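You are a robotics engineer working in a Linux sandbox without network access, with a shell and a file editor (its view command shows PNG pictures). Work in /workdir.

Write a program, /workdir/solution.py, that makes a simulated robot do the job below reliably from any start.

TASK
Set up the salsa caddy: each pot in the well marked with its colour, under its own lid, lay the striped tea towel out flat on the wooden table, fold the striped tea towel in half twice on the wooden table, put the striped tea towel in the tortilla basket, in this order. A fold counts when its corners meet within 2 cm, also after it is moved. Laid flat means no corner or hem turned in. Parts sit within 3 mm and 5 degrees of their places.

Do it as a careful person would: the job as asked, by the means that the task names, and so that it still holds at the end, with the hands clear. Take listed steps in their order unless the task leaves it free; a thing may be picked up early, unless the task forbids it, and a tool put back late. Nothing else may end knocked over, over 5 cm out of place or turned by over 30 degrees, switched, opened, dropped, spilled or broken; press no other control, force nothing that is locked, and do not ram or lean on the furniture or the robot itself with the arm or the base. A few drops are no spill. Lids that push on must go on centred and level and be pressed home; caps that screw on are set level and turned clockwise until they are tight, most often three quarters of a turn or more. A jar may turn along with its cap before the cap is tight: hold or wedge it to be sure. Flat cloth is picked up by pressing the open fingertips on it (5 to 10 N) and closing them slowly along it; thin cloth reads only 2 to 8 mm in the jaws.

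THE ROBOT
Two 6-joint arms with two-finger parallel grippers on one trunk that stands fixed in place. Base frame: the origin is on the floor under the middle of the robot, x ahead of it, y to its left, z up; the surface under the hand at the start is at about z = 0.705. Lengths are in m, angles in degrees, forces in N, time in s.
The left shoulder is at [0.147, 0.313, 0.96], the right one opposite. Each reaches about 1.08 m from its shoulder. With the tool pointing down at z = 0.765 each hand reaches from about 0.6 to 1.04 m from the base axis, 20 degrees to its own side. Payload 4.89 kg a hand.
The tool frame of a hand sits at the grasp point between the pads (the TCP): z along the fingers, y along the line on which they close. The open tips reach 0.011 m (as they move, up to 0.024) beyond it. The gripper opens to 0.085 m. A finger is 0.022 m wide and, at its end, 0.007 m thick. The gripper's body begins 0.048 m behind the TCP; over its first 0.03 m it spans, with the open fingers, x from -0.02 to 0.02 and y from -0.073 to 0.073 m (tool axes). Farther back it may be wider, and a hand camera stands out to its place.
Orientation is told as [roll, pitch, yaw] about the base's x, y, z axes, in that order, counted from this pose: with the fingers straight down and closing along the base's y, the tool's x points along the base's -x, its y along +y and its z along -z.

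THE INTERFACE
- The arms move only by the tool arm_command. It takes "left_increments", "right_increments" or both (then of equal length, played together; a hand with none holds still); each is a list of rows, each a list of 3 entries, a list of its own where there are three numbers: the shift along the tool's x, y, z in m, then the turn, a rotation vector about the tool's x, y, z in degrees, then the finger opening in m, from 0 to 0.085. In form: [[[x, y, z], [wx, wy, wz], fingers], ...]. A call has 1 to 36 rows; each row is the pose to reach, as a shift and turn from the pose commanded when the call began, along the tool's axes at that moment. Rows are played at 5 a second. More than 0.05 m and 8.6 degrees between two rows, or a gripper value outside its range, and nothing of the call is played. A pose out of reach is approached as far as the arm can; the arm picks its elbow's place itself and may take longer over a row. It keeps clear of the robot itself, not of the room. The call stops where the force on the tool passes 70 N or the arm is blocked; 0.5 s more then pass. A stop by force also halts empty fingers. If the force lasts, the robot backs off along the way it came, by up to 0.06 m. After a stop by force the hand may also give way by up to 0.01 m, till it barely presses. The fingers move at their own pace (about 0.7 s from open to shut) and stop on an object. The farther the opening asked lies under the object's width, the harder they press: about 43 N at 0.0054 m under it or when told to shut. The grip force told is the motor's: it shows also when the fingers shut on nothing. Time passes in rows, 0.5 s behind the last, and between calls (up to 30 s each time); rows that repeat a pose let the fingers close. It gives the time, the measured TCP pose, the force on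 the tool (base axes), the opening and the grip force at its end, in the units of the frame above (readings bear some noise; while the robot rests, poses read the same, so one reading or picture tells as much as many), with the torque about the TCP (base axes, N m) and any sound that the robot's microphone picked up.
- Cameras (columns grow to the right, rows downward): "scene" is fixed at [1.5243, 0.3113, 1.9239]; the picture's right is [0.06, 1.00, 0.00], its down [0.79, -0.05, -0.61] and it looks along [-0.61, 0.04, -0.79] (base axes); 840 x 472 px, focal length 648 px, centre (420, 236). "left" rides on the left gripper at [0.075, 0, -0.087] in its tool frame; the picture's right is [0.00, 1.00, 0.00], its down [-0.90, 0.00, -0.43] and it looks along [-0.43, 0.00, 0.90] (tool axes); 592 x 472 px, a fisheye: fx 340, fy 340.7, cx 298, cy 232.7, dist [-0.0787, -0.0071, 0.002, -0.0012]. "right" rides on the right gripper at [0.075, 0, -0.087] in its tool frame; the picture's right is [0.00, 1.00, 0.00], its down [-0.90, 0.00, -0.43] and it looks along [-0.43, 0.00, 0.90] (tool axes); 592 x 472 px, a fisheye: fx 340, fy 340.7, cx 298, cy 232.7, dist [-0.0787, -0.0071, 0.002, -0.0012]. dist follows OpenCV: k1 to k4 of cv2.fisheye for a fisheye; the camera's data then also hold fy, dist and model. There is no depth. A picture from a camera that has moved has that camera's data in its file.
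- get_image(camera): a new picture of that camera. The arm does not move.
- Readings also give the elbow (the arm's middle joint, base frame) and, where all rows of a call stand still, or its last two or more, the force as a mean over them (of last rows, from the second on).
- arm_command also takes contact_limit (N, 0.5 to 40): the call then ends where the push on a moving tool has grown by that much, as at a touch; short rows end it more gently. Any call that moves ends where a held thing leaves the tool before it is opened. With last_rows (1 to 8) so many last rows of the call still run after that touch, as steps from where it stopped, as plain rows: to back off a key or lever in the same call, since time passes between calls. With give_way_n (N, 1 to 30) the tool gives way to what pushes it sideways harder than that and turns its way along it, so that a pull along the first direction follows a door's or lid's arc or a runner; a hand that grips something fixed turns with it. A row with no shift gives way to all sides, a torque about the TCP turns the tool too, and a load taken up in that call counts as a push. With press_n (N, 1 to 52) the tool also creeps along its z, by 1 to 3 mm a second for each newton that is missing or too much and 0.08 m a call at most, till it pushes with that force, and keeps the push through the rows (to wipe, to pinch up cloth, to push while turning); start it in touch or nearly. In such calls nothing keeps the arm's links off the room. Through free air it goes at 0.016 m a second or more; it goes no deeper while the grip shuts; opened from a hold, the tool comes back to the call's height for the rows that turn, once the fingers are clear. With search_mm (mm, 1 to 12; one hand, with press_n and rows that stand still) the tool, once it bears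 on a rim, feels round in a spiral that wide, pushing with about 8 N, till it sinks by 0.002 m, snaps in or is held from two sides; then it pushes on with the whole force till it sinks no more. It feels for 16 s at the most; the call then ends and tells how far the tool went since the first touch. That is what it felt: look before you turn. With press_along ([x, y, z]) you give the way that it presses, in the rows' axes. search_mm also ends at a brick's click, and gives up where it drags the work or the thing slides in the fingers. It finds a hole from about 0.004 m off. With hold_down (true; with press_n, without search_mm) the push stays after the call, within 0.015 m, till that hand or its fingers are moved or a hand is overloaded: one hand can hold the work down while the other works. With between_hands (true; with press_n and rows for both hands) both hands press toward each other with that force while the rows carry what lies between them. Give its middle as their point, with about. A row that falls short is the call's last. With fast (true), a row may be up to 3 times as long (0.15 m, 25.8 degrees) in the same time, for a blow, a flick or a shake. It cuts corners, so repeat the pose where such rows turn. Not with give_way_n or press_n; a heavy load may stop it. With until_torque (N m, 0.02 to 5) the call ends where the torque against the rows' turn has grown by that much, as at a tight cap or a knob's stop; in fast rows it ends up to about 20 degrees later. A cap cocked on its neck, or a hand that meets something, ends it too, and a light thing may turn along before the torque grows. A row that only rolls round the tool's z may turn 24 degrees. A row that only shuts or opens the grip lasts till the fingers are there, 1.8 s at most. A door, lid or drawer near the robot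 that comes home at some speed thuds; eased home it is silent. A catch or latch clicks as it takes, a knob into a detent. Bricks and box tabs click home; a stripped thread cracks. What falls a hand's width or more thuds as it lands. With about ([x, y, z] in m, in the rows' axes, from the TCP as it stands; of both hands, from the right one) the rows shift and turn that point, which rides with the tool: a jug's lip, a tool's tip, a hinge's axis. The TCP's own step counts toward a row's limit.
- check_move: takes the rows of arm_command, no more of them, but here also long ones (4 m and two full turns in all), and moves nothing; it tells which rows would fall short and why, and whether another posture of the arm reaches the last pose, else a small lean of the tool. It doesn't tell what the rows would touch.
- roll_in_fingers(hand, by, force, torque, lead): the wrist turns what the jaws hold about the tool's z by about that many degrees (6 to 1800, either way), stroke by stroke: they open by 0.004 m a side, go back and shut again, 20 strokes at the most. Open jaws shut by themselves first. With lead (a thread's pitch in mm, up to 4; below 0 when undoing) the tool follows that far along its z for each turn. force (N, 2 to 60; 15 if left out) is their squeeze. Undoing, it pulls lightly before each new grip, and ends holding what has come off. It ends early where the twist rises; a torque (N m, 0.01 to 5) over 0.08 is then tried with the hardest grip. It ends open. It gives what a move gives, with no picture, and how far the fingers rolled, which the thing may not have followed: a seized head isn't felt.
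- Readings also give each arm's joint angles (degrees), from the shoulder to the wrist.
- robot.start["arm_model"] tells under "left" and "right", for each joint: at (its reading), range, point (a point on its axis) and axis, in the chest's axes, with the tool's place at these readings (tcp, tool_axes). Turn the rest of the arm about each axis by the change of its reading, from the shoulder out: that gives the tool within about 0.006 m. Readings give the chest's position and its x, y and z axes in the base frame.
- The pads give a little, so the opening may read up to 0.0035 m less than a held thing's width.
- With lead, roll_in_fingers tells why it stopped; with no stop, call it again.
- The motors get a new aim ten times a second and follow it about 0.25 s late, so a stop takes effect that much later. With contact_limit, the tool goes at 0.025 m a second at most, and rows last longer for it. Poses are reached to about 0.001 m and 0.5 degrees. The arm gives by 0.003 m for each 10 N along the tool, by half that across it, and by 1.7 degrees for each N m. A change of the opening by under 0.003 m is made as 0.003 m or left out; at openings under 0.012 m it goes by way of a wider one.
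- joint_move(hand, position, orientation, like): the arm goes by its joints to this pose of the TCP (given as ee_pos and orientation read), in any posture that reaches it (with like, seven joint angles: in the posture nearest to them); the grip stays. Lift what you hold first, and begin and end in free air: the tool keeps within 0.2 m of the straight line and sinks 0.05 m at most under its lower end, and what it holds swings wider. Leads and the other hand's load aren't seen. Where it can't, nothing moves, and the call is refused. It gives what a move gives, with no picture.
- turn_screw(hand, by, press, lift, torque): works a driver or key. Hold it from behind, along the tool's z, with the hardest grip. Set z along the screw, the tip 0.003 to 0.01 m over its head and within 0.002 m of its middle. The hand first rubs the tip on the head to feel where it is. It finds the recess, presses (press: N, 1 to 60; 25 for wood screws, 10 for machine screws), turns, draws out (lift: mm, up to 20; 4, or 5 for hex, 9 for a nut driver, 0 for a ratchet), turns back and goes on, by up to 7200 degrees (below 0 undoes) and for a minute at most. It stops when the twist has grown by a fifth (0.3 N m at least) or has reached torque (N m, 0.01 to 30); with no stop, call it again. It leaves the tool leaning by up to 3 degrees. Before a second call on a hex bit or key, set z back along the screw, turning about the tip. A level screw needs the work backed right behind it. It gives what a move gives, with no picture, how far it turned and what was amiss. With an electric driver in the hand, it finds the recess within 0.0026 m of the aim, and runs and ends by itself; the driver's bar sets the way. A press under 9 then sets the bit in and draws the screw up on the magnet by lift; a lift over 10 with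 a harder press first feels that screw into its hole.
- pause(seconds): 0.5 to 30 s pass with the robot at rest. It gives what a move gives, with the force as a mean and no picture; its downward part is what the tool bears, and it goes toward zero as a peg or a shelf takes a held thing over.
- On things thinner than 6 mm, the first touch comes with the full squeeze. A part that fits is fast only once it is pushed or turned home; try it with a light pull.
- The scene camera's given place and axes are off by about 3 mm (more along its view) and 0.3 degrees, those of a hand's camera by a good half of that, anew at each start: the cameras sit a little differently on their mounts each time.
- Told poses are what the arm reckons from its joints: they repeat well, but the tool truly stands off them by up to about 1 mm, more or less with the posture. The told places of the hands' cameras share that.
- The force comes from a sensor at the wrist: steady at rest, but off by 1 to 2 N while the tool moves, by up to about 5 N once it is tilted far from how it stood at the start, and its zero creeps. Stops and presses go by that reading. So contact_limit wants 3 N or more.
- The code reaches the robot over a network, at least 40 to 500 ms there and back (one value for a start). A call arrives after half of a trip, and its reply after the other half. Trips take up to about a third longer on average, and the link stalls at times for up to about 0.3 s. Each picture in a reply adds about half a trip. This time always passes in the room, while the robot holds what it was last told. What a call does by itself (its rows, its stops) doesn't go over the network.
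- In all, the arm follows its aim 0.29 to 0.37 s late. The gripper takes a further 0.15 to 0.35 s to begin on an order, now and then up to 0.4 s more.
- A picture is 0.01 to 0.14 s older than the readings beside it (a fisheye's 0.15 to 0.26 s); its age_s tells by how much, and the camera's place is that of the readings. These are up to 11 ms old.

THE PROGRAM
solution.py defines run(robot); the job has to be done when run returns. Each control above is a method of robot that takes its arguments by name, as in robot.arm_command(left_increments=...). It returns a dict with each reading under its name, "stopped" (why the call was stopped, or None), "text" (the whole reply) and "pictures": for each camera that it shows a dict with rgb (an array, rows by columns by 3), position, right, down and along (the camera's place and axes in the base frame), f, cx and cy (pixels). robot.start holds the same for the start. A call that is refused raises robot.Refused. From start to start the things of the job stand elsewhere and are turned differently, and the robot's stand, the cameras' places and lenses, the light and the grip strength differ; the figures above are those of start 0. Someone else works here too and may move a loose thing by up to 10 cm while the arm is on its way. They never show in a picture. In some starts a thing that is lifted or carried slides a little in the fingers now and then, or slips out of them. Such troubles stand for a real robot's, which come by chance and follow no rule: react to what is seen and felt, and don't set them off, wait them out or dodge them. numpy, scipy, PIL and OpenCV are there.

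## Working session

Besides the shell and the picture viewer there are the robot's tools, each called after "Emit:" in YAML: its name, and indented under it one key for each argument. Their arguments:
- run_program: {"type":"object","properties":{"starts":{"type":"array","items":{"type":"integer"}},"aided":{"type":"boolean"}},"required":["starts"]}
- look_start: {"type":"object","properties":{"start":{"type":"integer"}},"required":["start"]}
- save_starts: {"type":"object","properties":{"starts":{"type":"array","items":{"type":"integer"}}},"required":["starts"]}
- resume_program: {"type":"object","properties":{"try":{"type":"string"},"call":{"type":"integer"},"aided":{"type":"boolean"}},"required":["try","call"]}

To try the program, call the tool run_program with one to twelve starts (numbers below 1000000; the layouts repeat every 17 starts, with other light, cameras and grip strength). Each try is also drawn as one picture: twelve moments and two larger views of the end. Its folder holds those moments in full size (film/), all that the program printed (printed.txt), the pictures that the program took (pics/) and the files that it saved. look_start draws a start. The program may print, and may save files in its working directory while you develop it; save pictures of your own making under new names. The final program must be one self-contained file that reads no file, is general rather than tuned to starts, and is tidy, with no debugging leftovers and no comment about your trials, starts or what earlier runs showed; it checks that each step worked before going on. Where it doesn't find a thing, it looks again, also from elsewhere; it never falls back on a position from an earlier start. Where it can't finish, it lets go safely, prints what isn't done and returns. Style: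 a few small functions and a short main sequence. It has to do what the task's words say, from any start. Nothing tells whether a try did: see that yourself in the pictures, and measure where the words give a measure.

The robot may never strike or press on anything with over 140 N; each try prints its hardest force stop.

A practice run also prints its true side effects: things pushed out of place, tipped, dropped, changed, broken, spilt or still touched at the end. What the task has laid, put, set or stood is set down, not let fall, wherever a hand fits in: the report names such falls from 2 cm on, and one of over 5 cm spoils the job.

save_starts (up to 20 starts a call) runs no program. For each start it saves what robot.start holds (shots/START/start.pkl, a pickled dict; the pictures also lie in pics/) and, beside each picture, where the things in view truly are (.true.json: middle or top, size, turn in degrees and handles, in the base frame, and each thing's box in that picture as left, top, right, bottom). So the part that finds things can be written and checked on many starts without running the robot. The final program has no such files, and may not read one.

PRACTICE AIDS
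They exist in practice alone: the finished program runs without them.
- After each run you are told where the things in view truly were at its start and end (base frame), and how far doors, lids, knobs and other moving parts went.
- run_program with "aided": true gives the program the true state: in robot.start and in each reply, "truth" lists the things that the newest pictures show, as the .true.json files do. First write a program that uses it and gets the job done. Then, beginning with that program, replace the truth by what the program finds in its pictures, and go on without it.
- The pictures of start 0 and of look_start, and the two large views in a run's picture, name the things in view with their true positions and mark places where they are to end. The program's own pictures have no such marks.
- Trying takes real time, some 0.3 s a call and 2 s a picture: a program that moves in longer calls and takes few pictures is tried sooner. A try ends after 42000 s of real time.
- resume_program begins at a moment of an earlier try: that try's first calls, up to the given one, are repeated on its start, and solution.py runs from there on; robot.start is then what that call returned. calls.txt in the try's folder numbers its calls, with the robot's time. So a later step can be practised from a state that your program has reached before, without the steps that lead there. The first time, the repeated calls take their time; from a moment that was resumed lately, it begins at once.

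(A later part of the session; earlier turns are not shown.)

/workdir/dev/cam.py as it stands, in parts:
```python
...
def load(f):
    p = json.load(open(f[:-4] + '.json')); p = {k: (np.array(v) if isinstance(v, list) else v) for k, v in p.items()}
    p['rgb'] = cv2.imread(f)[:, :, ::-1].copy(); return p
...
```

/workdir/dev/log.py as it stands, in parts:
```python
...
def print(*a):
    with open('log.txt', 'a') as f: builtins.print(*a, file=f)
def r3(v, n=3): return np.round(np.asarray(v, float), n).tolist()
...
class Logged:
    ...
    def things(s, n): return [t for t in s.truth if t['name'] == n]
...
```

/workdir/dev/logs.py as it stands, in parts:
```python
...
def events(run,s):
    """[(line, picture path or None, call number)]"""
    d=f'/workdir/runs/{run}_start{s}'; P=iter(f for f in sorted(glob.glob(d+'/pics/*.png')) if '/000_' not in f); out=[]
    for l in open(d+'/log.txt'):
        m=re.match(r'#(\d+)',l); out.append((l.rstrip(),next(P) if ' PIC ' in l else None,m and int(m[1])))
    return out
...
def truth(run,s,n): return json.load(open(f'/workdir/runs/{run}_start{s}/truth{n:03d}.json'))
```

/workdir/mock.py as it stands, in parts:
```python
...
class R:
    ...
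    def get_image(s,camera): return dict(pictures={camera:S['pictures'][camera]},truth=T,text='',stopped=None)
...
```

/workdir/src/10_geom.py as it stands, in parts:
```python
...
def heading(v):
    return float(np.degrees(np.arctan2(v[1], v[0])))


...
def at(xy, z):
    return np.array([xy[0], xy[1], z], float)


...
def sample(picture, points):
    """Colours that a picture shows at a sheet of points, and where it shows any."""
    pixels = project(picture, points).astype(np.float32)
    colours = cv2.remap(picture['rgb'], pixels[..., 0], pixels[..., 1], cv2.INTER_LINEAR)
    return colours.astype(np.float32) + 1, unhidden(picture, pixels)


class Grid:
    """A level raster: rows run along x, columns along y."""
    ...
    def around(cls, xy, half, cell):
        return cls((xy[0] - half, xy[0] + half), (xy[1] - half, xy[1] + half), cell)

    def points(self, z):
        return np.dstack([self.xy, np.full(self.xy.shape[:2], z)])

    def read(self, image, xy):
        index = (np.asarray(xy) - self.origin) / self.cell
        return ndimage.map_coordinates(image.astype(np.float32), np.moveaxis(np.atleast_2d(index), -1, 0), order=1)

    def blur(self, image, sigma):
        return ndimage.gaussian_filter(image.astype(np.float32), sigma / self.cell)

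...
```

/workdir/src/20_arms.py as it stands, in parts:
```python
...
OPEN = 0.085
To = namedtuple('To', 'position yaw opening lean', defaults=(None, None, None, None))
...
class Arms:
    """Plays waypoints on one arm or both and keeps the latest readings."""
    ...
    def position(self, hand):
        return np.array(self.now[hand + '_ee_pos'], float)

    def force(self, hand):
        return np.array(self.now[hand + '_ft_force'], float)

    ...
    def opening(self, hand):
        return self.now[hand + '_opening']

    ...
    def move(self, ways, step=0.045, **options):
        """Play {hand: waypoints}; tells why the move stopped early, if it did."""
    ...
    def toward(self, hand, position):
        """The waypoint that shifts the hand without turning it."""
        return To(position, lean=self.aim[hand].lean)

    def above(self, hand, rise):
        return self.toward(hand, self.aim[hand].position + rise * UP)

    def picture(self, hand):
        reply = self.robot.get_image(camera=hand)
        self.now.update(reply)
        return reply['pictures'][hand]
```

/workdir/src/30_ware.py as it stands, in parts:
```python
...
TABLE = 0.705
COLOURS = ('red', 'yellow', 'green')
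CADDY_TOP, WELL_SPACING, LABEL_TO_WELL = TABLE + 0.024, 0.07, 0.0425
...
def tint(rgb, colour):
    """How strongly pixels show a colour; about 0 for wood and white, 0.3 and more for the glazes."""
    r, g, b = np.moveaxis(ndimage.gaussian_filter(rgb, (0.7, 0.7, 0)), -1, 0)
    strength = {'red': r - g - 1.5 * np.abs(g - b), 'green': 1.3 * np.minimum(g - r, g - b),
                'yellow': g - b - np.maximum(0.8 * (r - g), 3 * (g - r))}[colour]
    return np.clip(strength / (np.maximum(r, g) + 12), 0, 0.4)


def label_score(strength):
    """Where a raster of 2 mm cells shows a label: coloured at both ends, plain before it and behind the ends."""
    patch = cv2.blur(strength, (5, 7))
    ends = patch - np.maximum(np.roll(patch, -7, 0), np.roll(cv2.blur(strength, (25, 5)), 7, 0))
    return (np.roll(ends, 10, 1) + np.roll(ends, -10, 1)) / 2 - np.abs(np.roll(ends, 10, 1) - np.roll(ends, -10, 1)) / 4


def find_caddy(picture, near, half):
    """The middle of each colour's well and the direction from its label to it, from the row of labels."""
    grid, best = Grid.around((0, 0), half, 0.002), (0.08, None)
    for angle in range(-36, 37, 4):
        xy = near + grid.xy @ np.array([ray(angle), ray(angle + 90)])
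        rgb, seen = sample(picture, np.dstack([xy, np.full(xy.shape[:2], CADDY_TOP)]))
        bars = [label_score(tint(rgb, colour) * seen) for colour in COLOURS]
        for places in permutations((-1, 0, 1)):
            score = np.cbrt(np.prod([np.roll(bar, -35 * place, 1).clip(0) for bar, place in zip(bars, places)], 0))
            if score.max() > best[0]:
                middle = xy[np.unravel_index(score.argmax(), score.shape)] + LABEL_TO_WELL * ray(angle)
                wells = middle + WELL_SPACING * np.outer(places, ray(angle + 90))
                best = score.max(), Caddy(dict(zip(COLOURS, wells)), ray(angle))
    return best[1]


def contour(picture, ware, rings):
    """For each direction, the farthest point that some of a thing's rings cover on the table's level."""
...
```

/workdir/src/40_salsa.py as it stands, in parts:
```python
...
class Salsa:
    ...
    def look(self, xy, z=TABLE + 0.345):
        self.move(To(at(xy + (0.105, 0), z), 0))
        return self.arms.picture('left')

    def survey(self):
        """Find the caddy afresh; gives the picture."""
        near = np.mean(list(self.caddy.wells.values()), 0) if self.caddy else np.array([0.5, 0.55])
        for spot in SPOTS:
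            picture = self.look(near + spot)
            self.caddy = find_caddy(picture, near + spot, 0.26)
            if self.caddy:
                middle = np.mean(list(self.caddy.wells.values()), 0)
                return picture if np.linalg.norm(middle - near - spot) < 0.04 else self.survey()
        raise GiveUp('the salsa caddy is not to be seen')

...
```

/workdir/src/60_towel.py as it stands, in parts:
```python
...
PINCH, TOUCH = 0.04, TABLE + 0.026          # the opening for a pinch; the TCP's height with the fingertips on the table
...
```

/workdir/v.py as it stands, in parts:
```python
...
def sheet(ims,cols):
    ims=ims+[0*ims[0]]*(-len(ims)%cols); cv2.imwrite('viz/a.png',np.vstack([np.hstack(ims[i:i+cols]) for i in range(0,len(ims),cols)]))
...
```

```bash
cd /workdir && cat dev/log.py dev/e9.py dev/logs.py v.py t5.py mock.py build.py; ls runs dev
```

```text
import builtins, os, time
START = int(os.getcwd().split('start')[-1].split('_')[0]) if 'start' in os.getcwd().split('/')[-1] else -1
def print(*a):
    with open('log.txt', 'a') as f: builtins.print(*a, file=f)
def r3(v, n=3): return np.round(np.asarray(v, float), n).tolist()
LIMIT = 2400
class TimeUp(Exception): pass
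class Logged:
    def __init__(s, r): s.r = r; s.start = r.start; s.Refused = r.Refused; s.truth = {}; s.n = 0; s.last = None; s.t0 = time.time(); s.keep(r.start)
    def keep(s, r):
        if 'truth' in r: s.truth = r['truth']
    def things(s, n): return [t for t in s.truth if t['name'] == n]
    def tell(s):
        for t in s.things('striped tea towel'):
            line = f"   TOWEL {t['own_corners']} open {t['lies_open']} top {t['top_z']}".replace(', ', ',')
            if line != s.last: print(line); s.last = line
    def __getattr__(s, name):
        def call(**k):
            if time.time() - s.t0 > LIMIT: raise TimeUp
            r = getattr(s.r, name)(**k); s.n += 1; s.keep(r)
            if name == 'get_image':
                print(f"#{s.n} PIC {k['camera']}")
                if 'truth' in r:
                    import json; json.dump(r['truth'], open(f'truth{s.n:03d}.json', 'w'))
            else:
                for h in SIDE:
                    if h + '_increments' in k or name != 'arm_command':
                        o = {a: b for a, b in k.items() if 'incr' not in a}
                        print(f"#{s.n} t={r['t']:.0f}/{time.time()-s.t0:.0f} {h[0]} {r[h+'_ee_pos']} o={r[h+'_orientation']} F={r[h+'_ft_force']} w={r[h+'_opening']} g={r[h+'_grasp_force']} {o or ''} {(r['stopped'] or '')[:150]}".replace(', ', ','))
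            s.text = r.get('text'); s.tell()
            return r
        return call

def towel_truth(robot): return robot.things('striped tea towel')[0]
def true_box(robot):
    c = np.array(towel_truth(robot)['own_corners'])[:, :2]
    m, s, a = cv2.minAreaRect(np.float32(1000 * c))
    return Box(np.array(m) / 1000, wrap(a, 90), np.array(s)[::1 if abs(wrap(a, 180)) < 45 else -1] / 1000)
def run(robot):
    global lies_flat
    robot = Logged(robot); arms = Arms(robot)
    arms.move({'right': [To([.45, -.25, 1.1], 0)], 'left': [To([.605, .55, 1.05], 0)]})
    try:
        salsa = Salsa(arms)
        if START >= 20:
            salsa.set_up(); builtins.print('done', robot.n); return
        salsa.survey(); t = Towel(arms, salsa.caddy); t.make_room(); print('ROOM', r3([t.edge, t.far, t.y]), robot.things('tortilla basket'))
        seen_flat = lies_flat
        lies_flat = lambda cloth: (seen_flat(cloth), towel_truth(robot)['lies_open'] >= .95)[1]
        box = t.flatten(); print('FLAT', box); builtins.print('flat', robot.n)
        seen_flat(Cloth(t.view(box.middle, yaw=180), t.room())); t.view(box.middle)
        t.fold_lengthwise(true_box(robot)); c = t.look(); seen_flat(c); print('FOLD1')
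        t.fold_across(c.box()); c = t.look(); seen_flat(c); print('FOLD2')
        t.stow(c.box(), t.find_basket()); t.find_basket(); print('STOWED')
        builtins.print('done', robot.n)
    except (GiveUp, TimeUp, Lost) as e:
        builtins.print('GIVE UP', repr(e))
import glob,re,json,sys,numpy as np
sys.path.insert(0,'/workdir/dev')
from cam import load
def events(run,s):
    """[(line, picture path or None, call number)]"""
    d=f'/workdir/runs/{run}_start{s}'; P=iter(f for f in sorted(glob.glob(d+'/pics/*.png')) if '/000_' not in f); out=[]
    for l in open(d+'/log.txt'):
        m=re.match(r'#(\d+)',l); out.append((l.rstrip(),next(P) if ' PIC ' in l else None,m and int(m[1])))
    return out
def pos(l): return np.array(json.loads(re.search(r' [lr] (\[.*?\])',l)[1]))
def truth(run,s,n): return json.load(open(f'/workdir/runs/{run}_start{s}/truth{n:03d}.json'))
"""python3 v.py run start [first [last]] -> viz/a.png: top-down views of all pictures with mask, truth corners"""
import sys,glob; sys.path.insert(0,'dev')
from logs import *
exec(''.join(open(f).read() for f in sorted(glob.glob('src/*.py')))); r3=lambda *a:0; print_=print; print=lambda *a:0
def top(png,T,ex,yc,label,mask=True,cell=.002,X=(-.02,.42),Y=.33):
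    p=load(png); g=Grid((ex+X[0],ex+X[1]-1e-4),(yc-Y,yc+Y-1e-4),cell)
    im=np.ascontiguousarray(np.uint8(sample(p,g.points(TABLE+.002))[0]-1)[...,::-1]); px=lambda q:tuple(int(round(a)) for a in ((np.array(q[:2])-g.origin)/g.cell)[::-1])
    if mask:
        c=Cloth(p,Grid((ex,ex+.36),(yc-.28,yc+.28),.002))
        for q in c.grid.border(c.mask): cv2.circle(im,px(q),0,(255,0,0))
        if c.area>.003:
            for h in c.long_hems()[:1]: cv2.line(im,px(h.right),px(h.left),(255,0,255),1)
            for k in c.tips():
                if k.flaw<2.5: cv2.putText(im,f'{k.flaw:.1f}',px(k.point+.03*k.inward+(0,-.012)),0,.35,(0,0,0))
    for t in T:
        if 'towel' in t['name']:
            for k,q in enumerate(t['own_corners']): cv2.putText(im,str(k),px(q),0,.35,(0,90,0)); cv2.circle(im,px(q),1,(0,255,0),-1)
            label+=f" {t['lies_open']}"
    cv2.putText(im,label,(2,11),0,.4,(0,255,255)); return im
def sheet(ims,cols):
    ims=ims+[0*ims[0]]*(-len(ims)%cols); cv2.imwrite('viz/a.png',np.vstack([np.hstack(ims[i:i+cols]) for i in range(0,len(ims),cols)]))
def room(run,s):
    t=[t for t in json.load(open(f'shots/{int(s)%17}/pics/000_scene.true.json'))['things'] if t['name']=='wooden table'][0]['top']; return t[0]-.35,t[1]+.256
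if __name__=='__main__':
    run=sys.argv[1]; ims=[]
    for a in sys.argv[2:]:
        s,lo,hi=(list(map(int,a.split(':')))+[12,999][len(a.split(':'))-1:])[:3]
        ims+=[top(p,truth(run,s,n),*room(run,s),f'{s}#{n}') for l,p,n in events(run,s) if p and lo<=n<=hi and load(p)['position'][0]<room(run,s)[0]+.3]
    sheet(ims,6)
from v import *
ims=[]
for s in (0,1,5,7,8,11,14):
    ex,yc=room('009',s)
    for l,p,n in events('009',s):
        if p and n>16 and load(p)['position'][2]>1.2:
            T=truth('009',s,n); o=[t for t in T if 'towel' in t['name']][0]['lies_open']
            if o>.4 and (s,n) not in ((8,74),(11,104),(5,101),(14,63),(14,73),(7,131),(1,61),(11,117)): ims.append(top(p,T,ex,yc,f'{s}#{n}',X=(-.01,.39),Y=.29))
sheet(ims,7)
"""smoke test: python3 mock.py START  (kinematic mock; pictures are the start's)"""
import pickle,json,sys,os,runpy,numpy as np
from scipy.spatial.transform import Rotation as Rot
sys.path.insert(0,'/workdir/dev'); import kin
n=int(sys.argv[1]); S=pickle.load(open(f'/workdir/shots/{n}/start.pkl','rb')); T=json.load(open(f'/workdir/shots/{n}/pics/000_scene.true.json'))['things']
D=np.diag([-1.,1,-1])
class R:
    class Refused(Exception): pass
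    def __init__(s):
        s.start=dict(S,truth=T); s.t=0; s.p={h:(np.array(S[h+'_ee_pos']),kin.ori(*S[h+'_orientation']),.085) for h in('left','right')}; s.q={h:None for h in s.p}
    def reply(s):
        r=dict(t=s.t,stopped=None,text='',truth=T)
        for h,(p,A,g) in s.p.items():
            r.update({h+'_ee_pos':p.round(4).tolist(),h+'_orientation':Rot.from_matrix(A@D).as_euler('xyz',degrees=True).round(1).tolist(),h+'_ft_force':[0,0,0],h+'_mean force':[0,0,0],h+'_moment':[0,0,0],h+'_opening':round(max(g,.002),4),h+'_grasp_force':0})
        return r
    def arm_command(s,**k):
        L={len(v) for a,v in k.items() if 'incr' in a}; assert len(L)==1 and 1<=min(L)<=36,L
        json.dumps(k)
        for h in s.p:
            if h+'_increments' in k:
                p0,A0,_=s.p[h]; a,B=np.zeros(3),np.eye(3)
                for d,w,g in k[h+'_increments']:
                    W=Rot.from_rotvec(w,degrees=True).as_matrix(); assert np.linalg.norm(d-a)<=.05 and np.degrees(Rot.from_matrix(B.T@W).magnitude())<=8.6 and 0<=g<=.085,(d,a,w,g); a,B=np.array(d),W
                s.p[h]=(p0+A0@a,A0@B,g); s.q[h],e=kin.ik(h,s.p[h][0],s.p[h][1],s.q[h])
                if e>.002: print('UNREACHABLE',h,s.p[h][0].round(3),round(e,3),s.q[h].round())
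        s.t+=.2*min(L)+.5; return s.reply()
    def pause(s,seconds): s.t+=seconds; return s.reply()
    def get_image(s,camera): return dict(pictures={camera:S['pictures'][camera]},truth=T,text='',stopped=None)
os.makedirs(f'/tmp/mock_start{n}',exist_ok=True); os.chdir(f'/tmp/mock_start{n}'); open('log.txt','w')
r=R(); runpy.run_path('/workdir/solution.py')['run'](r); print('ok, t',round(r.t))
import sys,glob
files=[f for f in sorted(glob.glob('src/*.py'))]+sys.argv[1:]
open('solution.py','w').write(''.join(open(f).read() for f in files))
compile(open('solution.py').read(),'solution.py','exec')
dev:
base.py
cam.py
data7.py
e1.py
e2.py
e3.py
e4.py
e6.py
e7.py
e9.py
flat.py
kin.py
log.py
logs.py
old_cloth.py
reach.py

runs:
002_start0
003_start0
003_start11
003_start7
004_start0
004_start1
004_start11
004_start14
004_start16
004_start8
005_start11
006_start0
006_start1
006_start10
006_start11
006_start12
006_start13
006_start14
006_start16
006_start2
006_start5
006_start7
006_start8
007_start0
007_start1
007_start10
007_start11
007_start13
007_start14
007_start2
007_start5
007_start7
007_start8
008_start20
008_start21
008_start22
008_start23
008_start26
008_start29
008_start32
008_start33
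009_start0
009_start1
009_start11
009_start14
009_start20
009_start21
009_start23
009_start26
009_start29
009_start5
009_start7
009_start8
```

```bash
cd /workdir && for s in 21 23; do echo "== $s"; grep -E "aim|insert|shown|MISSING" runs/009_start$s/log.txt | sed 's/, /,/g; s/MISSING/M/; s/(.pot.,/p/g; s/(.lid.,/l/g' | tr -d "')" | head -60; done
```

```text
== 21
M [pred,pyellow,pgreen,lred,lyellow,lgreen]
   aim [0.0026,0.0001,-0.0208] [-0.001,0.011,1.0] [0.0005,-0.0027,0.0004] 1.0
   insert [-0.0001,0.0003,0.0006] [-0.9,-0.1,8.6] [-0.08,0.29,0.01]
   shown pot red [0.001,0.0,0.002] 0.84 True
M [pyellow,pgreen,lred,lyellow,lgreen]
   aim [0.0022,0.0,-0.0216] [0.004,0.002,1.0] [0.0019,-0.0029,-0.0002] 0.93
   insert [-0.0001,-0.0001,0.0013] [-2.3,-0.6,7.1] [0.0,-0.08,-0.01]
   shown pot red [-0.0,0.0,0.0] 0.75 True
   shown pot yellow [-0.0,-0.0,0.001] 0.81 True
M [pgreen,lred,lyellow,lgreen]
   aim [-0.0021,-0.0001,-0.0205] [-0.003,-0.012,1.0] [-0.0033,-0.0013,-0.0001] 0.93
   insert [-0.0002,0.0003,0.0012] [-1.6,-1.1,6.0] [-0.03,-0.08,-0.01]
   shown pot red [0.002,0.0,0.0] 0.77 True
   shown pot yellow [0.001,-0.0,0.001] 0.82 True
   shown pot green [0.001,0.001,-0.002] 0.7 True
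M [lred,lyellow,lgreen]
   aim [-0.0026,-0.0015,-0.0228] [-0.001,-0.035,0.999] [-0.002,-0.0015,0.0012] 0.88
   insert [-0.0001,0.0001,0.0006] [-1.1,-0.7,6.7] [0.0,0.07,-0.01]
   shown lid red [0.001,0.001,0.003] 0.7 False
   shown pot yellow [0.0,-0.0,0.001] 0.76 True
   shown pot green [0.0,0.001,-0.002] 0.7 True
M [lyellow,lgreen]
   aim [-0.0027,-0.0002,-0.0261] [0.019,-0.018,1.0] [-0.0027,-0.002,0.0008] 0.92
   insert [0.0004,0.0003,0.0018] [-1.7,-0.5,5.9] [-0.03,-0.03,-0.01]
   shown lid red [0.001,0.002,0.004] 0.7 False
   shown lid yellow [0.001,0.001,0.007] 0.88 False
   shown pot green [-0.0,0.001,-0.003] 0.65 True
M [lgreen]
   aim [-0.0027,0.0005,-0.0236] [-0.003,-0.032,0.999] [-0.0033,-0.0008,0.0007] 0.92
   insert [-0.0003,0.0002,0.0007] [-0.5,-0.6,6.1] [-0.03,0.08,0.01]
   shown lid red [-0.001,-0.002,0.001] 0.08 True
   shown lid yellow [0.0,0.0,0.0] 0.0 False
   shown lid green [0.0,0.0,0.0] 0.0 True
M [lred,lyellow,lgreen]
== 23
M [pred,pyellow,pgreen,lred,lyellow,lgreen]
M [pred,pyellow,pgreen,lred,lyellow,lgreen]
   aim [0.0002,-0.0008,-0.0209] [0.005,0.014,1.0] [-0.0019,-0.0011,-0.0032] 0.97
   insert [0.0003,0.0,-0.0001] [-2.9,-1.6,7.5] [0.05,-0.11,0.01]
   shown pot red [-0.002,-0.001,-0.002] 0.78 True
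M [pyellow,pgreen,lred,lyellow,lgreen]
   aim [-0.0004,-0.0014,-0.0209] [0.01,0.008,1.0] [-0.0025,-0.0013,-0.0029] 0.98
   insert [-0.0,0.0002,0.0003] [-2.2,-0.8,6.9] [-0.01,-0.06,-0.03]
   shown pot red [-0.001,-0.001,-0.002] 0.73 True
   shown pot yellow [-0.001,-0.001,-0.004] 0.84 True
M [pgreen,lred,lyellow,lgreen]
   aim [0.0002,0.001,-0.0219] [-0.003,-0.007,1.0] [-0.0001,0.0015,-0.0039] 0.97
   insert [-0.0003,-0.0001,0.0006] [-2.3,-1.0,7.3] [-0.08,-0.11,-0.01]
   shown pot red [-0.004,0.002,-0.001] 0.12 False
   shown pot yellow [0.001,-0.003,-0.002] 0.09 False
   shown pot green [0.002,-0.006,0.002] 0.1 True
M [pred,pyellow,pgreen,lred,lyellow,lgreen]
   aim [-0.0003,-0.0005,-0.0212] [0.007,0.007,1.0] [-0.01,-0.0033,-0.0038] 0.2
   aim [-0.0001,0.0009,-0.0216] [-0.015,-0.012,1.0] [-0.001,0.0013,-0.003] 0.92
   insert [-0.0003,-0.0003,-0.0002] [-0.5,-0.5,5.9] [-0.02,0.09,-0.04]
   shown pot red [-0.003,-0.0,-0.002] 0.1 True
M [pred,pyellow,pgreen,lred,lyellow,lgreen]
   aim [-0.0005,-0.0011,-0.0215] [0.008,0.007,1.0] [-0.0087,-0.0012,-0.0069] 0.13
   aim [-0.0002,0.0013,-0.0206] [-0.018,-0.008,1.0] [-0.001,0.0011,-0.0026] 0.9
   insert [-0.0001,-0.0001,0.0005] [-1.9,-1.1,7.0] [0.08,-0.04,0.01]
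   shown pot red [-0.005,-0.004,-0.0] 0.13 True
M [pred,pyellow,pgreen,lred,lyellow,lgreen]
   aim [-0.0001,-0.0015,-0.022] [0.007,0.007,1.0] [-0.0117,0.0016,-0.0029] 0.22
   aim [-0.0002,0.0015,-0.0222] [-0.008,-0.009,1.0] [0.0002,0.0008,-0.0025] 0.92
   insert [-0.0006,0.0004,-0.0005] [-1.5,0.0,6.4] [-0.12,0.01,0.01]
   shown pot red [-0.005,-0.002,-0.001] 0.12 False
M [pred,pyellow,pgreen,lred,lyellow,lgreen]
   aim [-0.0002,-0.0004,-0.0213] [0.007,0.008,1.0] [-0.0105,-0.0016,-0.0092] 0.22
   aim [-0.0002,0.0004,-0.0213] [-0.015,-0.015,1.0] [0.0002,0.001,-0.003] 0.92
   insert [-0.0,0.0007,0.0093] [1.7,-0.5,1.1] [-0.09,0.02,0.0]
   insert [-0.0006,0.0009,0.0065] [-1.1,-1.8,-0.9] [-0.1,0.05,0.01]
   insert [0.0001,0.0011,-0.0001] [-1.8,-0.4,7.2] [0.03,-0.03,0.01]
   shown pot red [-0.002,0.003,-0.002] 0.08 False
M [pred,pyellow,pgreen,lred,lyellow,lgreen]
   aim [-0.0003,0.0008,-0.0215] [-0.003,-0.023,1.0] [-0.0055,-0.0009,-0.0096] 0.18
   aim [-0.0,0.0006,-0.0219] [-0.014,-0.022,1.0] [0.0,0.0014,-0.0031] 0.95
   insert [0.0002,-0.0001,0.0002] [-2.1,0.4,6.8] [-0.16,-0.07,-0.03]
   shown pot red [-0.005,0.004,-0.003] 0.11 False
M [pred,pyellow,pgreen,lred,lyellow,lgreen]
   aim [-0.0002,-0.0013,-0.0211] [0.008,0.004,1.0] [-0.0084,0.0004,-0.0063] 0.15
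   aim [0.0002,0.0009,-0.0208] [-0.033,-0.005,0.999] [-0.0001,0.0016,-0.003] 0.9
   insert [0.001,-0.0008,0.0101] [-2.1,-0.3,7.2] [-0.01,-0.04,0.0]
   insert [0.0008,-0.0003,0.007] [0.5,0.5,-1.5] [-0.03,0.1,0.0]
   insert [0.0,-0.0007,0.0003] [-0.6,-1.8,6.9] [0.11,0.16,0.04]
   shown pot red [-0.005,-0.003,-0.002] 0.12 True
M [pred,pyellow,pgreen,lred,lyellow,lgreen]
   aim [-0.0002,-0.0002,-0.0224] [0.004,0.006,1.0] [-0.0092,-0.0004,-0.0071] 0.18
   aim [0.0001,0.0004,-0.022] [-0.016,-0.003,1.0] [-0.0006,0.001,-0.0028] 0.98
   insert [-0.0007,-0.0003,-0.0002] [-2.0,-1.4,7.0] [0.09,0.0,0.04]
   shown pot red [0.0,0.003,-0.001] 0.1 False
M [pred,pyellow,pgreen,lred,lyellow,lgreen]
   aim [-0.0006,-0.0011,-0.0214] [0.007,0.008,1.0] [-0.0098,-0.0022,-0.0037] 0.2
   aim [0.0002,0.0008,-0.0215] [-0.017,-0.003,1.0] [-0.001,0.0006,-0.0024] 0.95
   insert [0.0005,0.0001,-0.0005] [-1.2,-0.6,7.7] [0.04,0.13,0.05]
```

```bash
cd /workdir && cat > t6.py <<'E'
from v import *
import json
for s in (20,21,23,26,29):
    E=events('009',s); out=[]
    for i,(l,p,n) in enumerate(E):
        if p and abs(load(p)['position'][2]-1.137)<.01:
            T=truth('009',s,n); c=[t for t in T if 'caddy' in t['name']]
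            pic=load(p); near=np.array(pic['position'][:2])+(.075-.105,0)
            cad=find_caddy(pic,near,.26)
            if c and cad:
                m=np.mean(list(cad.wells.values()),0); out.append((n,np.round(1000*(m-c[0].get('middle',c[0].get('top'))[:2]-(0.0075,0))).tolist(),round(heading(cad.across))))
            else: out.append((n,None))
    print_(s,out[:22])
print_(c)
E
python3 t6.py
```

```text
Traceback (most recent call last):
  File "/workdir/t6.py", line 11, in <module>
    m=np.mean(list(cad.wells.values()),0); out.append((n,np.round(1000*(m-c[0].get('middle',c[0].get('top'))[:2]-(0.0075,0))).tolist(),round(heading(cad.across))))
                                                                          ~~~~~~~~~~~~~~~~~~~~~~~~~~~~~~~~~~^^^^
TypeError: 'NoneType' object is not subscriptable
```

```bash
cd /workdir && python3 - <<'E'
import json,glob
f=sorted(glob.glob('runs/009_start23/truth*.json'))[0]
for t in json.load(open(f)): print(json.dumps(t)[:420])
E
```

```text
{"name": "salsa pot", "centre": [0.737, 0.612, 0.738], "size": [0.054, 0.054, 0.048], "yaw": -93.0, "tilt": 0, "foot_top_z": [0.714, 0.762]}
{"name": "salsa lid", "centre": [0.643, 0.516, 0.728], "size": [0.054, 0.054, 0.029], "yaw": -67.0, "tilt": 0, "foot_top_z": [0.714, 0.743]}
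{"name": "salsa pot", "centre": [0.748, 0.507, 0.738], "size": [0.054, 0.054, 0.048], "yaw": 168.0, "tilt": 0, "foot_top_z": [0.714, 0.762]}
{"name": "salsa lid", "centre": [0.652, 0.727, 0.728], "size": [0.054, 0.054, 0.029], "yaw": -26.0, "tilt": 0, "foot_top_z": [0.714, 0.743]}
{"name": "salsa pot", "centre": [0.752, 0.727, 0.738], "size": [0.054, 0.054, 0.048], "yaw": 32.0, "tilt": 0, "foot_top_z": [0.714, 0.762]}
{"name": "salsa lid", "centre": [0.658, 0.635, 0.728], "size": [0.054, 0.054, 0.029], "yaw": -1.0, "tilt": 0, "foot_top_z": [0.714, 0.743]}
{"name": "striped tea towel", "centre": [0.627, 0.284, 0.729], "corners": [[0.643, 0.396, 0.712], [0.553, 0.335, 0.733], [0.609, 0.143, 0.706], [0.718, 0.259, 0.718]], "top_z": 0.774, "own_corners": [[0.61, 0.241, 0.706], [0.643, 0.396, 0.712], [0.658, 0.333, 0.706], [0.609, 0.143, 0.706]], "lies_open": 0.2}
{"name": "wooden table", "top": [0.736, -0.036, 0.705], "size": [0.7, 2.319], "yaw": 0.0}
{"name": "tortilla basket", "top": [0.842, 0.288, 0.709], "size": [0.278, 0.214], "yaw": -78.0}
{"name": "coffee mill crank", "centre": [0.74, -0.237, 0.903], "handles": [[0.74, -0.255, 0.921]], "moves": "turns", "axis": [0.0, 0.0, -1.0], "pivot": [0.74, -0.17, 0.875], "now": 0.0, "shut_open": [0.0, 360.0]}
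{"name": "salsa caddy", "centre": [0.517, 0.62, 0.717], "size": [0.215, 0.094, 0.024], "yaw": -90.0, "tilt": 0, "foot_top_z": [0.705, 0.729]}
{"name": "salsa pot board", "centre": [0.689, 0.615, 0.709], "size": [0.245, 0.18, 0.009], "yaw": -93.0, "tilt": 0, "foot_top_z": [0.705, 0.714]}
{"name": "teal gym shorts", "centre": [0.52, -0.183, 0.74], "corners": [[0.569, -0.062, 0.707], [0.441, -0.064, 0.709], [0.48, -0.298, 0.706], [0.61, -0.252, 0.748]], "top_z": 0.827, "own_corners": [[0.569, -0.194, 0.706], [0.564, -0.077, 0.706], [0.453, -0.064, 0.71], [0.43, -0.212, 0.707]], "lies_open": 0.18, "neck": [0.499, -0.106, 0.706]}
{"name": "mug", "centre": [0.694, -0.331, 0.751], "size": [0.119, 0.08, 0.092], "yaw": 150.0, "tilt": 0, "foot_top_z": [0.705, 0.797], "handles": [[0.649, -0.304, 0.757]]}
```

```bash
cd /workdir && cat > t6.py <<'E'
from v import *
import json
for s in (20,21,23,26,29):
    E=events('009',s); out=[]
    for i,(l,p,n) in enumerate(E):
        if p and abs(load(p)['position'][2]-1.137)<.01:
            T=truth('009',s,n); c=[t for t in T if 'caddy' in t['name']]
            pic=load(p); near=np.array(pic['position'][:2])+(.075-.105,0)
            cad=find_caddy(pic,near,.26)
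            if c and cad:
                m=np.mean(list(cad.wells.values()),0); out.append((n,*np.round(1000*(m-c[0]['centre'][:2]-(0.0075,0))).astype(int).tolist(),round(heading(cad.across))))
            else: out.append((n,None))
    print_(s,str(out[:22]).replace(', ',','))
E
python3 t6.py
```

```text
20 [(3,0,4,0),(5,0,4,0),(22,1,3,0),(39,-1,4,0),(56,0,4,0),(71,0,5,0),(86,0,3,0),(95,-1,4,0),(110,-1,3,0)]
21 [(3,2,4,0),(5,2,2,0),(20,2,2,0),(35,2,1,0),(50,1,2,0),(65,0,3,0),(80,0,4,0),(95,1,4,0),(97,50,3,0),(99,None),(101,None),(103,None),(105,1,2,0)]
23 [(3,0,-2,0),(5,0,0,0),(13,1,0,0),(28,0,-1,0),(43,-1,0,0),(58,51,-1,0),(60,53,-1,0),(70,None),(72,None),(74,None),(76,None),(78,0,-1,0),(80,0,-1,0),(89,52,-1,0),(91,53,-1,0),(101,None),(103,None),(105,None),(107,None),(109,1,-1,0),(111,1,0,0),(120,53,-2,0)]
26 [(3,0,-2,0),(5,0,-2,0),(20,0,-2,0),(35,-1,-3,0),(50,52,-2,0),(52,50,-1,0),(62,None),(64,None),(66,2,-3,0),(68,0,-1,0),(77,53,-2,0),(79,52,-3,0),(89,None),(91,None),(93,2,-3,0),(95,0,0,0),(104,53,-2,0),(106,51,-2,0),(116,None),(118,None),(120,None),(122,None)]
29 [(3,-3,-2,0),(5,-1,-2,0),(20,-2,-1,0),(28,-3,0,0),(43,-4,-1,0),(60,-4,-2,0),(75,-4,-1,0),(90,-4,-1,0),(105,-4,-2,0)]
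```

```bash
cd /workdir && cat > t7.py <<'E'
from v import *
ims=[]
for s,ns in ((23,(43,58)),(21,(95,97)),(26,(50,))):
    for l,p,n in events('009',s):
        if p and n in ns:
            pic=load(p); T=truth('009',s,n); c=[t for t in T if 'caddy' in t['name']][0]['centre']
            g=Grid.around(c[:2],.13,.001); ims.append(np.uint8(sample(pic,g.points(CADDY_TOP))[0]-1)[:260,:260,::-1])
sheet(ims,5)
E
python3 t7.py
```

```text
(no output)
```

View /workdir/viz/a.png

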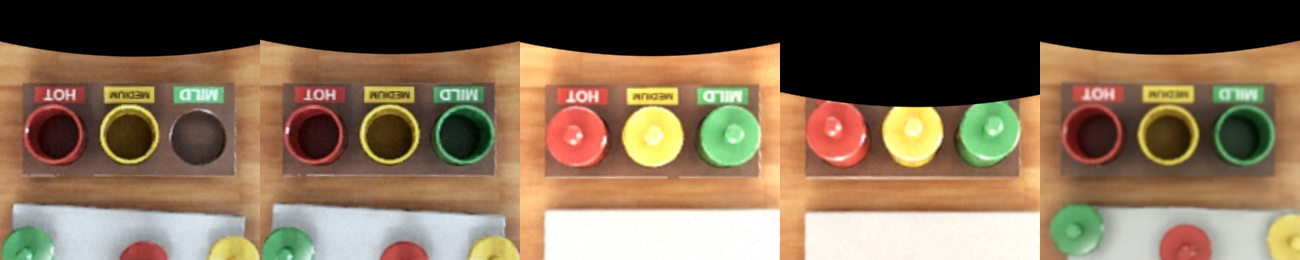

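```bash
cd /workdir && python3 - <<'E'
import re
s=open('src/30_ware.py').read()
old=s[s.index('def label_score'):s.index('def find_caddy')]
new='''def label_score(strength):
    """Where a raster of 2 mm cells shows a label: coloured at both ends, plain for some way before it."""
    patch = cv2.blur(strength, (5, 7))
    before = np.maximum(np.roll(cv2.blur(strength, (25, 5)), 7, 0), 1.5 * np.roll(cv2.blur(strength, (25, 15)), 20, 0))
    ends = patch - np.maximum(before, 0.7 * np.roll(patch, -7, 0))
    return (np.roll(ends, 10, 1) + np.roll(ends, -10, 1)) / 2 - np.abs(np.roll(ends, 10, 1) - np.roll(ends, -10, 1)) / 4


'''
s=s.replace(old,new)
s=s.replace("bars = [label_score(tint(rgb, colour) * seen) for colour in COLOURS]","bars = [label_score(tint(rgb, colour) * seen) * np.roll(seen, 10, 0) for colour in COLOURS]")
open('src/30_ware.py','w').write(s)
E
cat > t6.py <<'E'
from v import *
import json
src=open('src/30_ware.py').read().replace("    return best[1]\n\n\ndef contour","    return best\n\n\ndef contour"); exec(src)
for run,S in (('009',(20,21,23,26,29,0,1,5,7,8,11,14)),('008',(22,32,33))):
  for s in S:
    E=events(run,s); out=[]
    for i,(l,p,n) in enumerate(E):
        if p and abs(load(p)['position'][2]-1.137)<.01 and n<112 and (s>=20 or n<6):
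            T=truth(run,s,n); c=[t for t in T if 'caddy' in t['name']]
            pic=load(p); near=np.array(pic['position'][:2])+(.075-.105,0)
            sc,cad=find_caddy(pic,near,.26)
            if c and cad:
                m=np.mean(list(cad.wells.values()),0); out.append((n,*np.round(1000*(m-c[0]['centre'][:2]-(0.0075,0))).astype(int).tolist(),int(100*sc)))
            else: out.append((n,))
    print_(s,str(out[:22]).replace(', ',','))
E
python3 t6.py
```

```text
20 [(3,0,4,23),(5,0,4,25),(22,1,3,22),(39,-1,4,20),(56,0,4,19),(71,0,5,19),(86,0,3,18),(95,-1,4,19),(110,-1,3,19)]
21 [(3,0,4,25),(5,2,2,24),(20,2,2,23),(35,2,1,22),(50,1,2,19),(65,0,3,19),(80,0,4,19),(95,1,2,17),(97,35,1,11),(99,),(101,),(103,),(105,1,2,27)]
23 [(3,0,-2,28),(5,0,0,29),(13,-1,0,27),(28,0,-1,23),(43,-1,0,20),(58,-1,-1,17),(60,51,-1,11),(70,),(72,),(74,),(76,),(78,0,-1,28),(80,0,-1,20),(89,0,-1,17),(91,53,-1,11),(101,),(103,),(105,),(107,),(109,1,-1,28),(111,1,0,21)]
26 [(3,0,-2,30),(5,0,-2,31),(20,0,-2,26),(35,-1,-3,23),(50,-2,-2,19),(52,50,-1,10),(62,),(64,),(66,),(68,0,-1,23),(77,-1,-2,18),(79,52,-3,10),(89,),(91,),(93,),(95,0,0,22),(104,-1,0,18),(106,51,-2,10)]
29 [(3,-3,-2,28),(5,-1,-2,28),(20,-2,-1,23),(28,-3,0,24),(43,-4,-1,22),(60,-4,-2,19),(75,-4,-1,19),(90,-4,-1,19),(105,-4,-2,18)]
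0 [(3,-2,0,29),(5,-2,1,30)]
1 [(3,-2,0,30),(5,-3,0,30)]
5 [(3,7,0,9)]
7 [(3,0,-2,20),(5,1,0,25)]
8 [(3,)]
11 [(3,-1,2,22)]
14 [(3,0,-3,26),(5,3,-2,27)]
22 [(3,),(31,1,2,25),(39,0,2,22),(50,1,0,22),(58,0,2,22),(74,0,1,21),(88,1,0,18),(102,1,2,19)]
32 [(3,-5,-1,20),(5,-3,2,22),(21,-4,1,20),(49,-5,1,20),(57,-4,1,21),(85,-3,2,21),(93,-5,1,18),(107,-5,1,18)]
33 [(3,-4,-2,29),(31,-5,-2,28),(39,-3,-2,24),(53,-4,-2,22),(69,-4,-1,18),(79,-4,-2,19),(83,-5,-1,19),(87,-5,-1,19)]
```

```bash
cd /workdir && python3 - <<'E'
s=open('src/30_ware.py').read()
s=s.replace("(0.08, None)\n    for angle in range(-36","(0.135, None)\n    for angle in range(-36")
open('src/30_ware.py','w').write(s)
s=open('src/40_salsa.py').read()
s=s.replace("np.array([0.5, 0.55])","np.array([0.48, 0.58])").replace("xy + (0.105, 0)","xy + (0.095, 0)")
open('src/40_salsa.py','w').write(s)
E
sed -n '/^#74 /,/^#116 /p' runs/009_start8/log.txt | cut -c1-190 | grep -v "^#.* r \[" | awk 'NR>0' | sed 's/o=\[[^]]*\] //' | head -90; tail -25 runs/009_start8/calls.txt | cut -c1-120 | head -12
```

```text
#74 PIC left
#75 t=169/1180 l [0.5294,0.366,0.7488] F=[0.0,-0.3,0.4] w=0.0396 g=0.0  
#76 t=171/1189 l [0.53,0.3665,0.7293] F=[-0.2,-0.5,0.7] w=0.0399 g=0.4 {'contact_limit': 4} stopped in row 5 (left hand): the force on the tool changed by as much as was as
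   TOWEL [[0.381,-0.044,0.712],[0.372,0.388,0.713],[0.683,0.391,0.706],[0.684,-0.029,0.706]] open 0.99 top 0.718
#77 t=172/1195 l [0.5301,0.3665,0.7289] F=[-1.4,-0.4,7.2] w=0.0399 g=1.1 {'press_n': 6} 
#78 t=178/1239 l [0.5304,0.3664,0.7302] F=[-12.3,-2.7,45.0] w=0.0024 g=9.7  
   TOWEL [[0.398,-0.044,0.711],[0.39,0.389,0.713],[0.669,0.395,0.707],[0.668,-0.032,0.706]] open 0.9 top 0.724
#79 t=179/1251 l [0.5297,0.3662,0.7558] F=[-0.1,-0.2,-0.8] w=0.0024 g=10.5  
   TOWEL [[0.399,-0.043,0.711],[0.394,0.39,0.713],[0.666,0.394,0.706],[0.666,-0.033,0.706]] open 0.88 top 0.748
#80 t=181/1272 l [0.5301,0.3668,0.9111] F=[-0.3,-0.7,-0.4] w=0.0024 g=10.4  
   TOWEL [[0.522,-0.041,0.744],[0.527,0.389,0.745],[0.535,0.392,0.744],[0.532,-0.033,0.752]] open 0.09 top 0.902
#81 t=184/1293 l [0.6538,0.3622,0.9111] F=[-0.2,-0.2,-0.4] w=0.0024 g=10.2  
   TOWEL [[0.656,-0.045,0.743],[0.662,0.384,0.746],[0.669,0.387,0.745],[0.667,-0.037,0.751]] open 0.1 top 0.902
#82 t=187/1331 l [0.4332,0.3622,0.7392] F=[0.5,-0.6,-0.4] w=0.0024 g=10.6  
   TOWEL [[0.57,-0.047,0.706],[0.572,0.388,0.706],[0.576,0.387,0.709],[0.569,-0.04,0.71]] open 0.5 top 0.73
#83 t=189/1345 l [0.4331,0.3621,0.7391] F=[0.5,-0.3,-0.4] w=0.0204 g=0.1  
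   TOWEL [[0.57,-0.047,0.706],[0.572,0.388,0.706],[0.576,0.387,0.709],[0.569,-0.04,0.71]] open 0.51 top 0.722
#84 t=190/1354 l [0.3984,0.3623,0.7392] F=[0.4,-0.5,-0.5] w=0.0204 g=0.1  
   TOWEL [[0.57,-0.047,0.706],[0.572,0.388,0.706],[0.576,0.387,0.709],[0.568,-0.04,0.71]] open 0.52 top 0.719
#85 t=191/1358 l [0.3981,0.3628,0.8292] F=[0.4,-0.1,-0.6] w=0.0204 g=0.1  
#86 t=195/1364 l [0.5085,0.1718,1.1606] F=[-0.6,-0.5,0.1] w=0.0852 g=0.0  
#87 PIC left
   FLAT? [0.513, 0.171] 0.0 [0.168, 0.442] [0.002, 0.03, 0.034, 0.001] 0.814
FOLD1
#88 t=198/1373 l [0.5131,0.1715,0.7494] F=[-0.6,-0.4,-0.2] w=0.0405 g=0.0  
#89 t=200/1384 l [0.5132,0.1718,0.7295] F=[-0.4,-0.4,0.9] w=0.0405 g=0.1 {'contact_limit': 4} stopped in row 5 (left hand): the force on the tool changed by as much as was a
#90 t=201/1395 l [0.5133,0.1718,0.7291] F=[-1.9,-0.2,7.8] w=0.0408 g=0.3 {'press_n': 8} 
#91 t=207/1460 l [0.5136,0.1715,0.7312] F=[0.5,-0.5,4.4] w=0.0044 g=11.5  
   TOWEL [[0.573,-0.031,0.706],[0.578,0.369,0.706],[0.582,0.368,0.709],[0.571,-0.023,0.71]] open 0.47 top 0.732
#92 t=208/1473 l [0.5135,0.1715,0.7564] F=[-0.1,-0.4,-0.5] w=0.0044 g=11.2  
   TOWEL [[0.573,-0.027,0.706],[0.578,0.367,0.706],[0.582,0.366,0.709],[0.571,-0.02,0.71]] open 0.47 top 0.752
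#93 t=211/1498 l [0.5139,0.1713,0.9808] F=[0.2,-0.2,-0.7] w=0.0044 g=11.3  
   TOWEL [[0.58,0.164,0.754],[0.58,0.176,0.757],[0.595,0.185,0.764],[0.57,0.162,0.764]] open 0.06 top 0.973
#94 t=214/1520 l [0.5022,0.0007,0.9809] F=[-0.2,-0.1,-1.0] w=0.0044 g=11.2  
   TOWEL [[0.564,-0.026,0.755],[0.565,-0.01,0.756],[0.582,-0.002,0.763],[0.555,-0.026,0.764]] open 0.06 top 0.973
#95 t=218/1564 l [0.5031,0.2896,0.7389] F=[0.2,-1.1,1.0] w=0.0048 g=12.1  
   TOWEL [[0.567,0.086,0.709],[0.569,0.097,0.711],[0.584,0.105,0.706],[0.561,0.093,0.712]] open 0.26 top 0.735
#96 t=220/1578 l [0.503,0.2894,0.7385] F=[0.0,-0.6,0.0] w=0.0196 g=0.0  
   TOWEL [[0.567,0.086,0.709],[0.569,0.097,0.711],[0.584,0.105,0.706],[0.561,0.092,0.711]] open 0.27 top 0.728
#97 t=221/1591 l [0.5032,0.3249,0.7385] F=[0.2,-0.4,-0.1] w=0.0196 g=0.0  
   TOWEL [[0.567,0.09,0.71],[0.569,0.097,0.71],[0.584,0.105,0.706],[0.561,0.097,0.712]] open 0.27 top 0.722
#98 t=222/1599 l [0.5034,0.3247,0.8283] F=[-0.2,-0.5,-0.2] w=0.0196 g=0.0  
#99 t=225/1606 l [0.5088,0.1705,1.1605] F=[-0.4,-0.4,-0.3] w=0.0852 g=0.0  
#100 PIC left
   FLAT? [0.508, 0.2] 0.9 [0.177, 0.225] [0.002, 0.031, 0.037, 0.005] 0.802
FOLD2
#101 t=228/1615 l [0.7544,0.2399,1.0482] F=[-0.5,-0.6,-0.1] w=0.0852 g=0.1  
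#102 PIC left
#103 t=231/1627 l [0.5069,0.2766,0.7487] F=[-0.5,-0.4,0.2] w=0.0405 g=0.1  
#104 t=233/1640 l [0.5071,0.2772,0.7321] F=[0.0,-0.1,1.7] w=0.0408 g=0.5 {'contact_limit': 4} stopped in row 5 (left hand): the force on the tool changed by as much as was a
   TOWEL [[0.567,0.09,0.709],[0.569,0.097,0.71],[0.584,0.105,0.706],[0.561,0.099,0.713]] open 0.27 top 0.721
#105 t=234/1650 l [0.5074,0.2772,0.7311] F=[-1.2,-0.3,6.4] w=0.0408 g=1.1 {'press_n': 8} 
   TOWEL [[0.567,0.09,0.709],[0.569,0.097,0.71],[0.584,0.105,0.706],[0.561,0.099,0.713]] open 0.27 top 0.722
#106 t=240/1719 l [0.5081,0.2777,0.733] F=[-0.4,2.2,10.4] w=0.0027 g=18.4  
   TOWEL [[0.564,0.084,0.711],[0.566,0.089,0.711],[0.582,0.097,0.706],[0.565,0.115,0.713]] open 0.25 top 0.75
#107 t=241/1733 l [0.5075,0.2767,0.7586] F=[-0.6,-0.5,-0.7] w=0.002 g=15.8  
   TOWEL [[0.563,0.083,0.71],[0.566,0.088,0.711],[0.581,0.096,0.706],[0.566,0.118,0.712]] open 0.25 top 0.752
#108 t=244/1753 l [0.5077,0.2766,0.9848] F=[-0.4,-0.2,-0.9] w=0.002 g=15.8  
   TOWEL [[0.503,0.246,0.706],[0.464,0.243,0.706],[0.576,0.284,0.732],[0.536,0.252,0.792]] open 0.09 top 0.977
#109 t=249/1785 l [0.8391,0.0545,0.9833] F=[-0.5,-0.1,-0.6] w=0.002 g=15.7  
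   TOWEL [[0.801,0.062,0.706],[0.664,0.117,0.708],[0.901,0.105,0.742],[0.868,0.066,0.791]] open 0.17 top 0.975
#110 t=253/1822 l [0.8298,0.3031,0.7444] F=[-0.5,-1.4,2.0] w=0.0024 g=15.5  
   TOWEL [[0.824,0.094,0.706],[0.674,0.143,0.706],[0.896,0.113,0.71],[0.876,0.134,0.723]] open 0.28 top 0.761
#111 t=254/1833 l [0.8298,0.3029,0.7436] F=[-0.6,-0.2,0.0] w=0.0204 g=0.1  
   TOWEL [[0.824,0.094,0.706],[0.674,0.143,0.706],[0.896,0.113,0.71],[0.876,0.133,0.723]] open 0.29 top 0.761
#112 t=256/1843 l [0.8288,0.3382,0.744] F=[-0.5,-0.9,0.1] w=0.0204 g=0.2  
   TOWEL [[0.845,0.094,0.706],[0.678,0.142,0.706],[0.893,0.11,0.71],[0.877,0.148,0.724]] open 0.29 top 0.76
#113 t=257/1849 l [0.8286,0.3379,0.8333] F=[-0.4,-0.7,-0.7] w=0.0204 g=0.0  
   TOWEL [[0.845,0.094,0.706],[0.678,0.142,0.706],[0.893,0.11,0.71],[0.877,0.147,0.724]] open 0.29 top 0.759
#114 t=259/1853 l [0.7523,0.2391,1.0503] F=[0.3,-0.1,-0.3] w=0.0848 g=0.1  
#115 PIC left
STOWED
91 207.0 s arm_command
92 208.4 s arm_command
93 210.9 s arm_command
94 213.7 s arm_command
95 218.5 s arm_command
96 219.9 s arm_command
97 221.3 s arm_command
98 222.5 s arm_command
99 225.0 s arm_command
100 225.2 s get_image
101 227.5 s arm_command
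102 227.7 s get_image
```

```bash
cd /workdir && cat > dev/e10.py <<'E'

def spread_of(robot):
    c = np.array(robot.things('striped tea towel')[0]['own_corners'])
    return round(1000 * max(np.linalg.norm(a - b) for a in c for b in c))
def brief(robot, arms, what, hand='left'):
    t = robot.things('striped tea towel')[0]
    builtins.print(what, 'w', arms.opening(hand), 'F', r3(arms.force(hand), 0), 'z', r3(arms.position(hand)[2], 4), 'spread', spread_of(robot), 'top', t['top_z'], 't', round(arms.now['t']))
def shut(arms, hands, force, robot):
    arms.move({h: [To(opening=0.012)] for h in hands}, press_n=force); brief(robot, arms, 'near')
    arms.move({h: [arms.above(h, 0.003)._replace(opening=0)] for h in hands}); brief(robot, arms, 'shut')
def run(robot):
    robot = Logged(robot); arms = Arms(robot); L = lambda *w, **k: arms.move({'left': list(w)}, **k)
    x, y = 0.499, 0.3125
    for cycle in range(2):
        L(To(at((x, y - 0.012), TOUCH + 0.11), 0, 0.04, np.array([-8., 0, 0])), To(at((x, y - 0.012), TOUCH + 0.025), 0, 0.04, np.array([-8., 0, 0])))
        L(arms.above('left', -0.03), step=0.005, contact_limit=4)
        L(To(), To(), press_n=8); brief(robot, arms, 'pressed')
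        robot.get_image(camera='left')
        shut(arms, ['left'], 8, robot)
        L(arms.above('left', 0.03), step=0.015); brief(robot, arms, 'lifted')
        robot.get_image(camera='left')
        high = TOUCH + 0.25
        L(To(at((x, y - 0.12), high), 0), To(at((x, 0.0), high)), To(), To(), step=0.025); brief(robot, arms, 'hung')
        L(To(at((x, 0.29 - 0.025), TOUCH + 0.025)), To(at((x, 0.29), TOUCH + 0.008)), step=0.02)
        L(To(opening=0.02)); L(arms.toward('left', at((x, 0.315), TOUCH + 0.008)), step=0.012)
        L(arms.above('left', 0.09), To(at((0.51, 0.2), TABLE + 0.35), 0, OPEN)); arms.picture('left'); brief(robot, arms, 'laid')
        c = np.array(robot.things('striped tea towel')[0]['corners']); y = np.sort(c[:, 1])[2:].mean(); x = c[:, 0].mean(); builtins.print(c.tolist())
E
python3 build.py dev/log.py dev/e10.py && python3 mock.py 8 | tail -3
```

```text
laid w 0.085 F [0.0, 0.0, 0.0] z 1.055 spread 283 top 0.787 t 41
[[0.621, 0.298, 0.718], [0.542, 0.245, 0.706], [0.589, 0.029, 0.721], [0.692, 0.153, 0.71]]
ok, t 41
```

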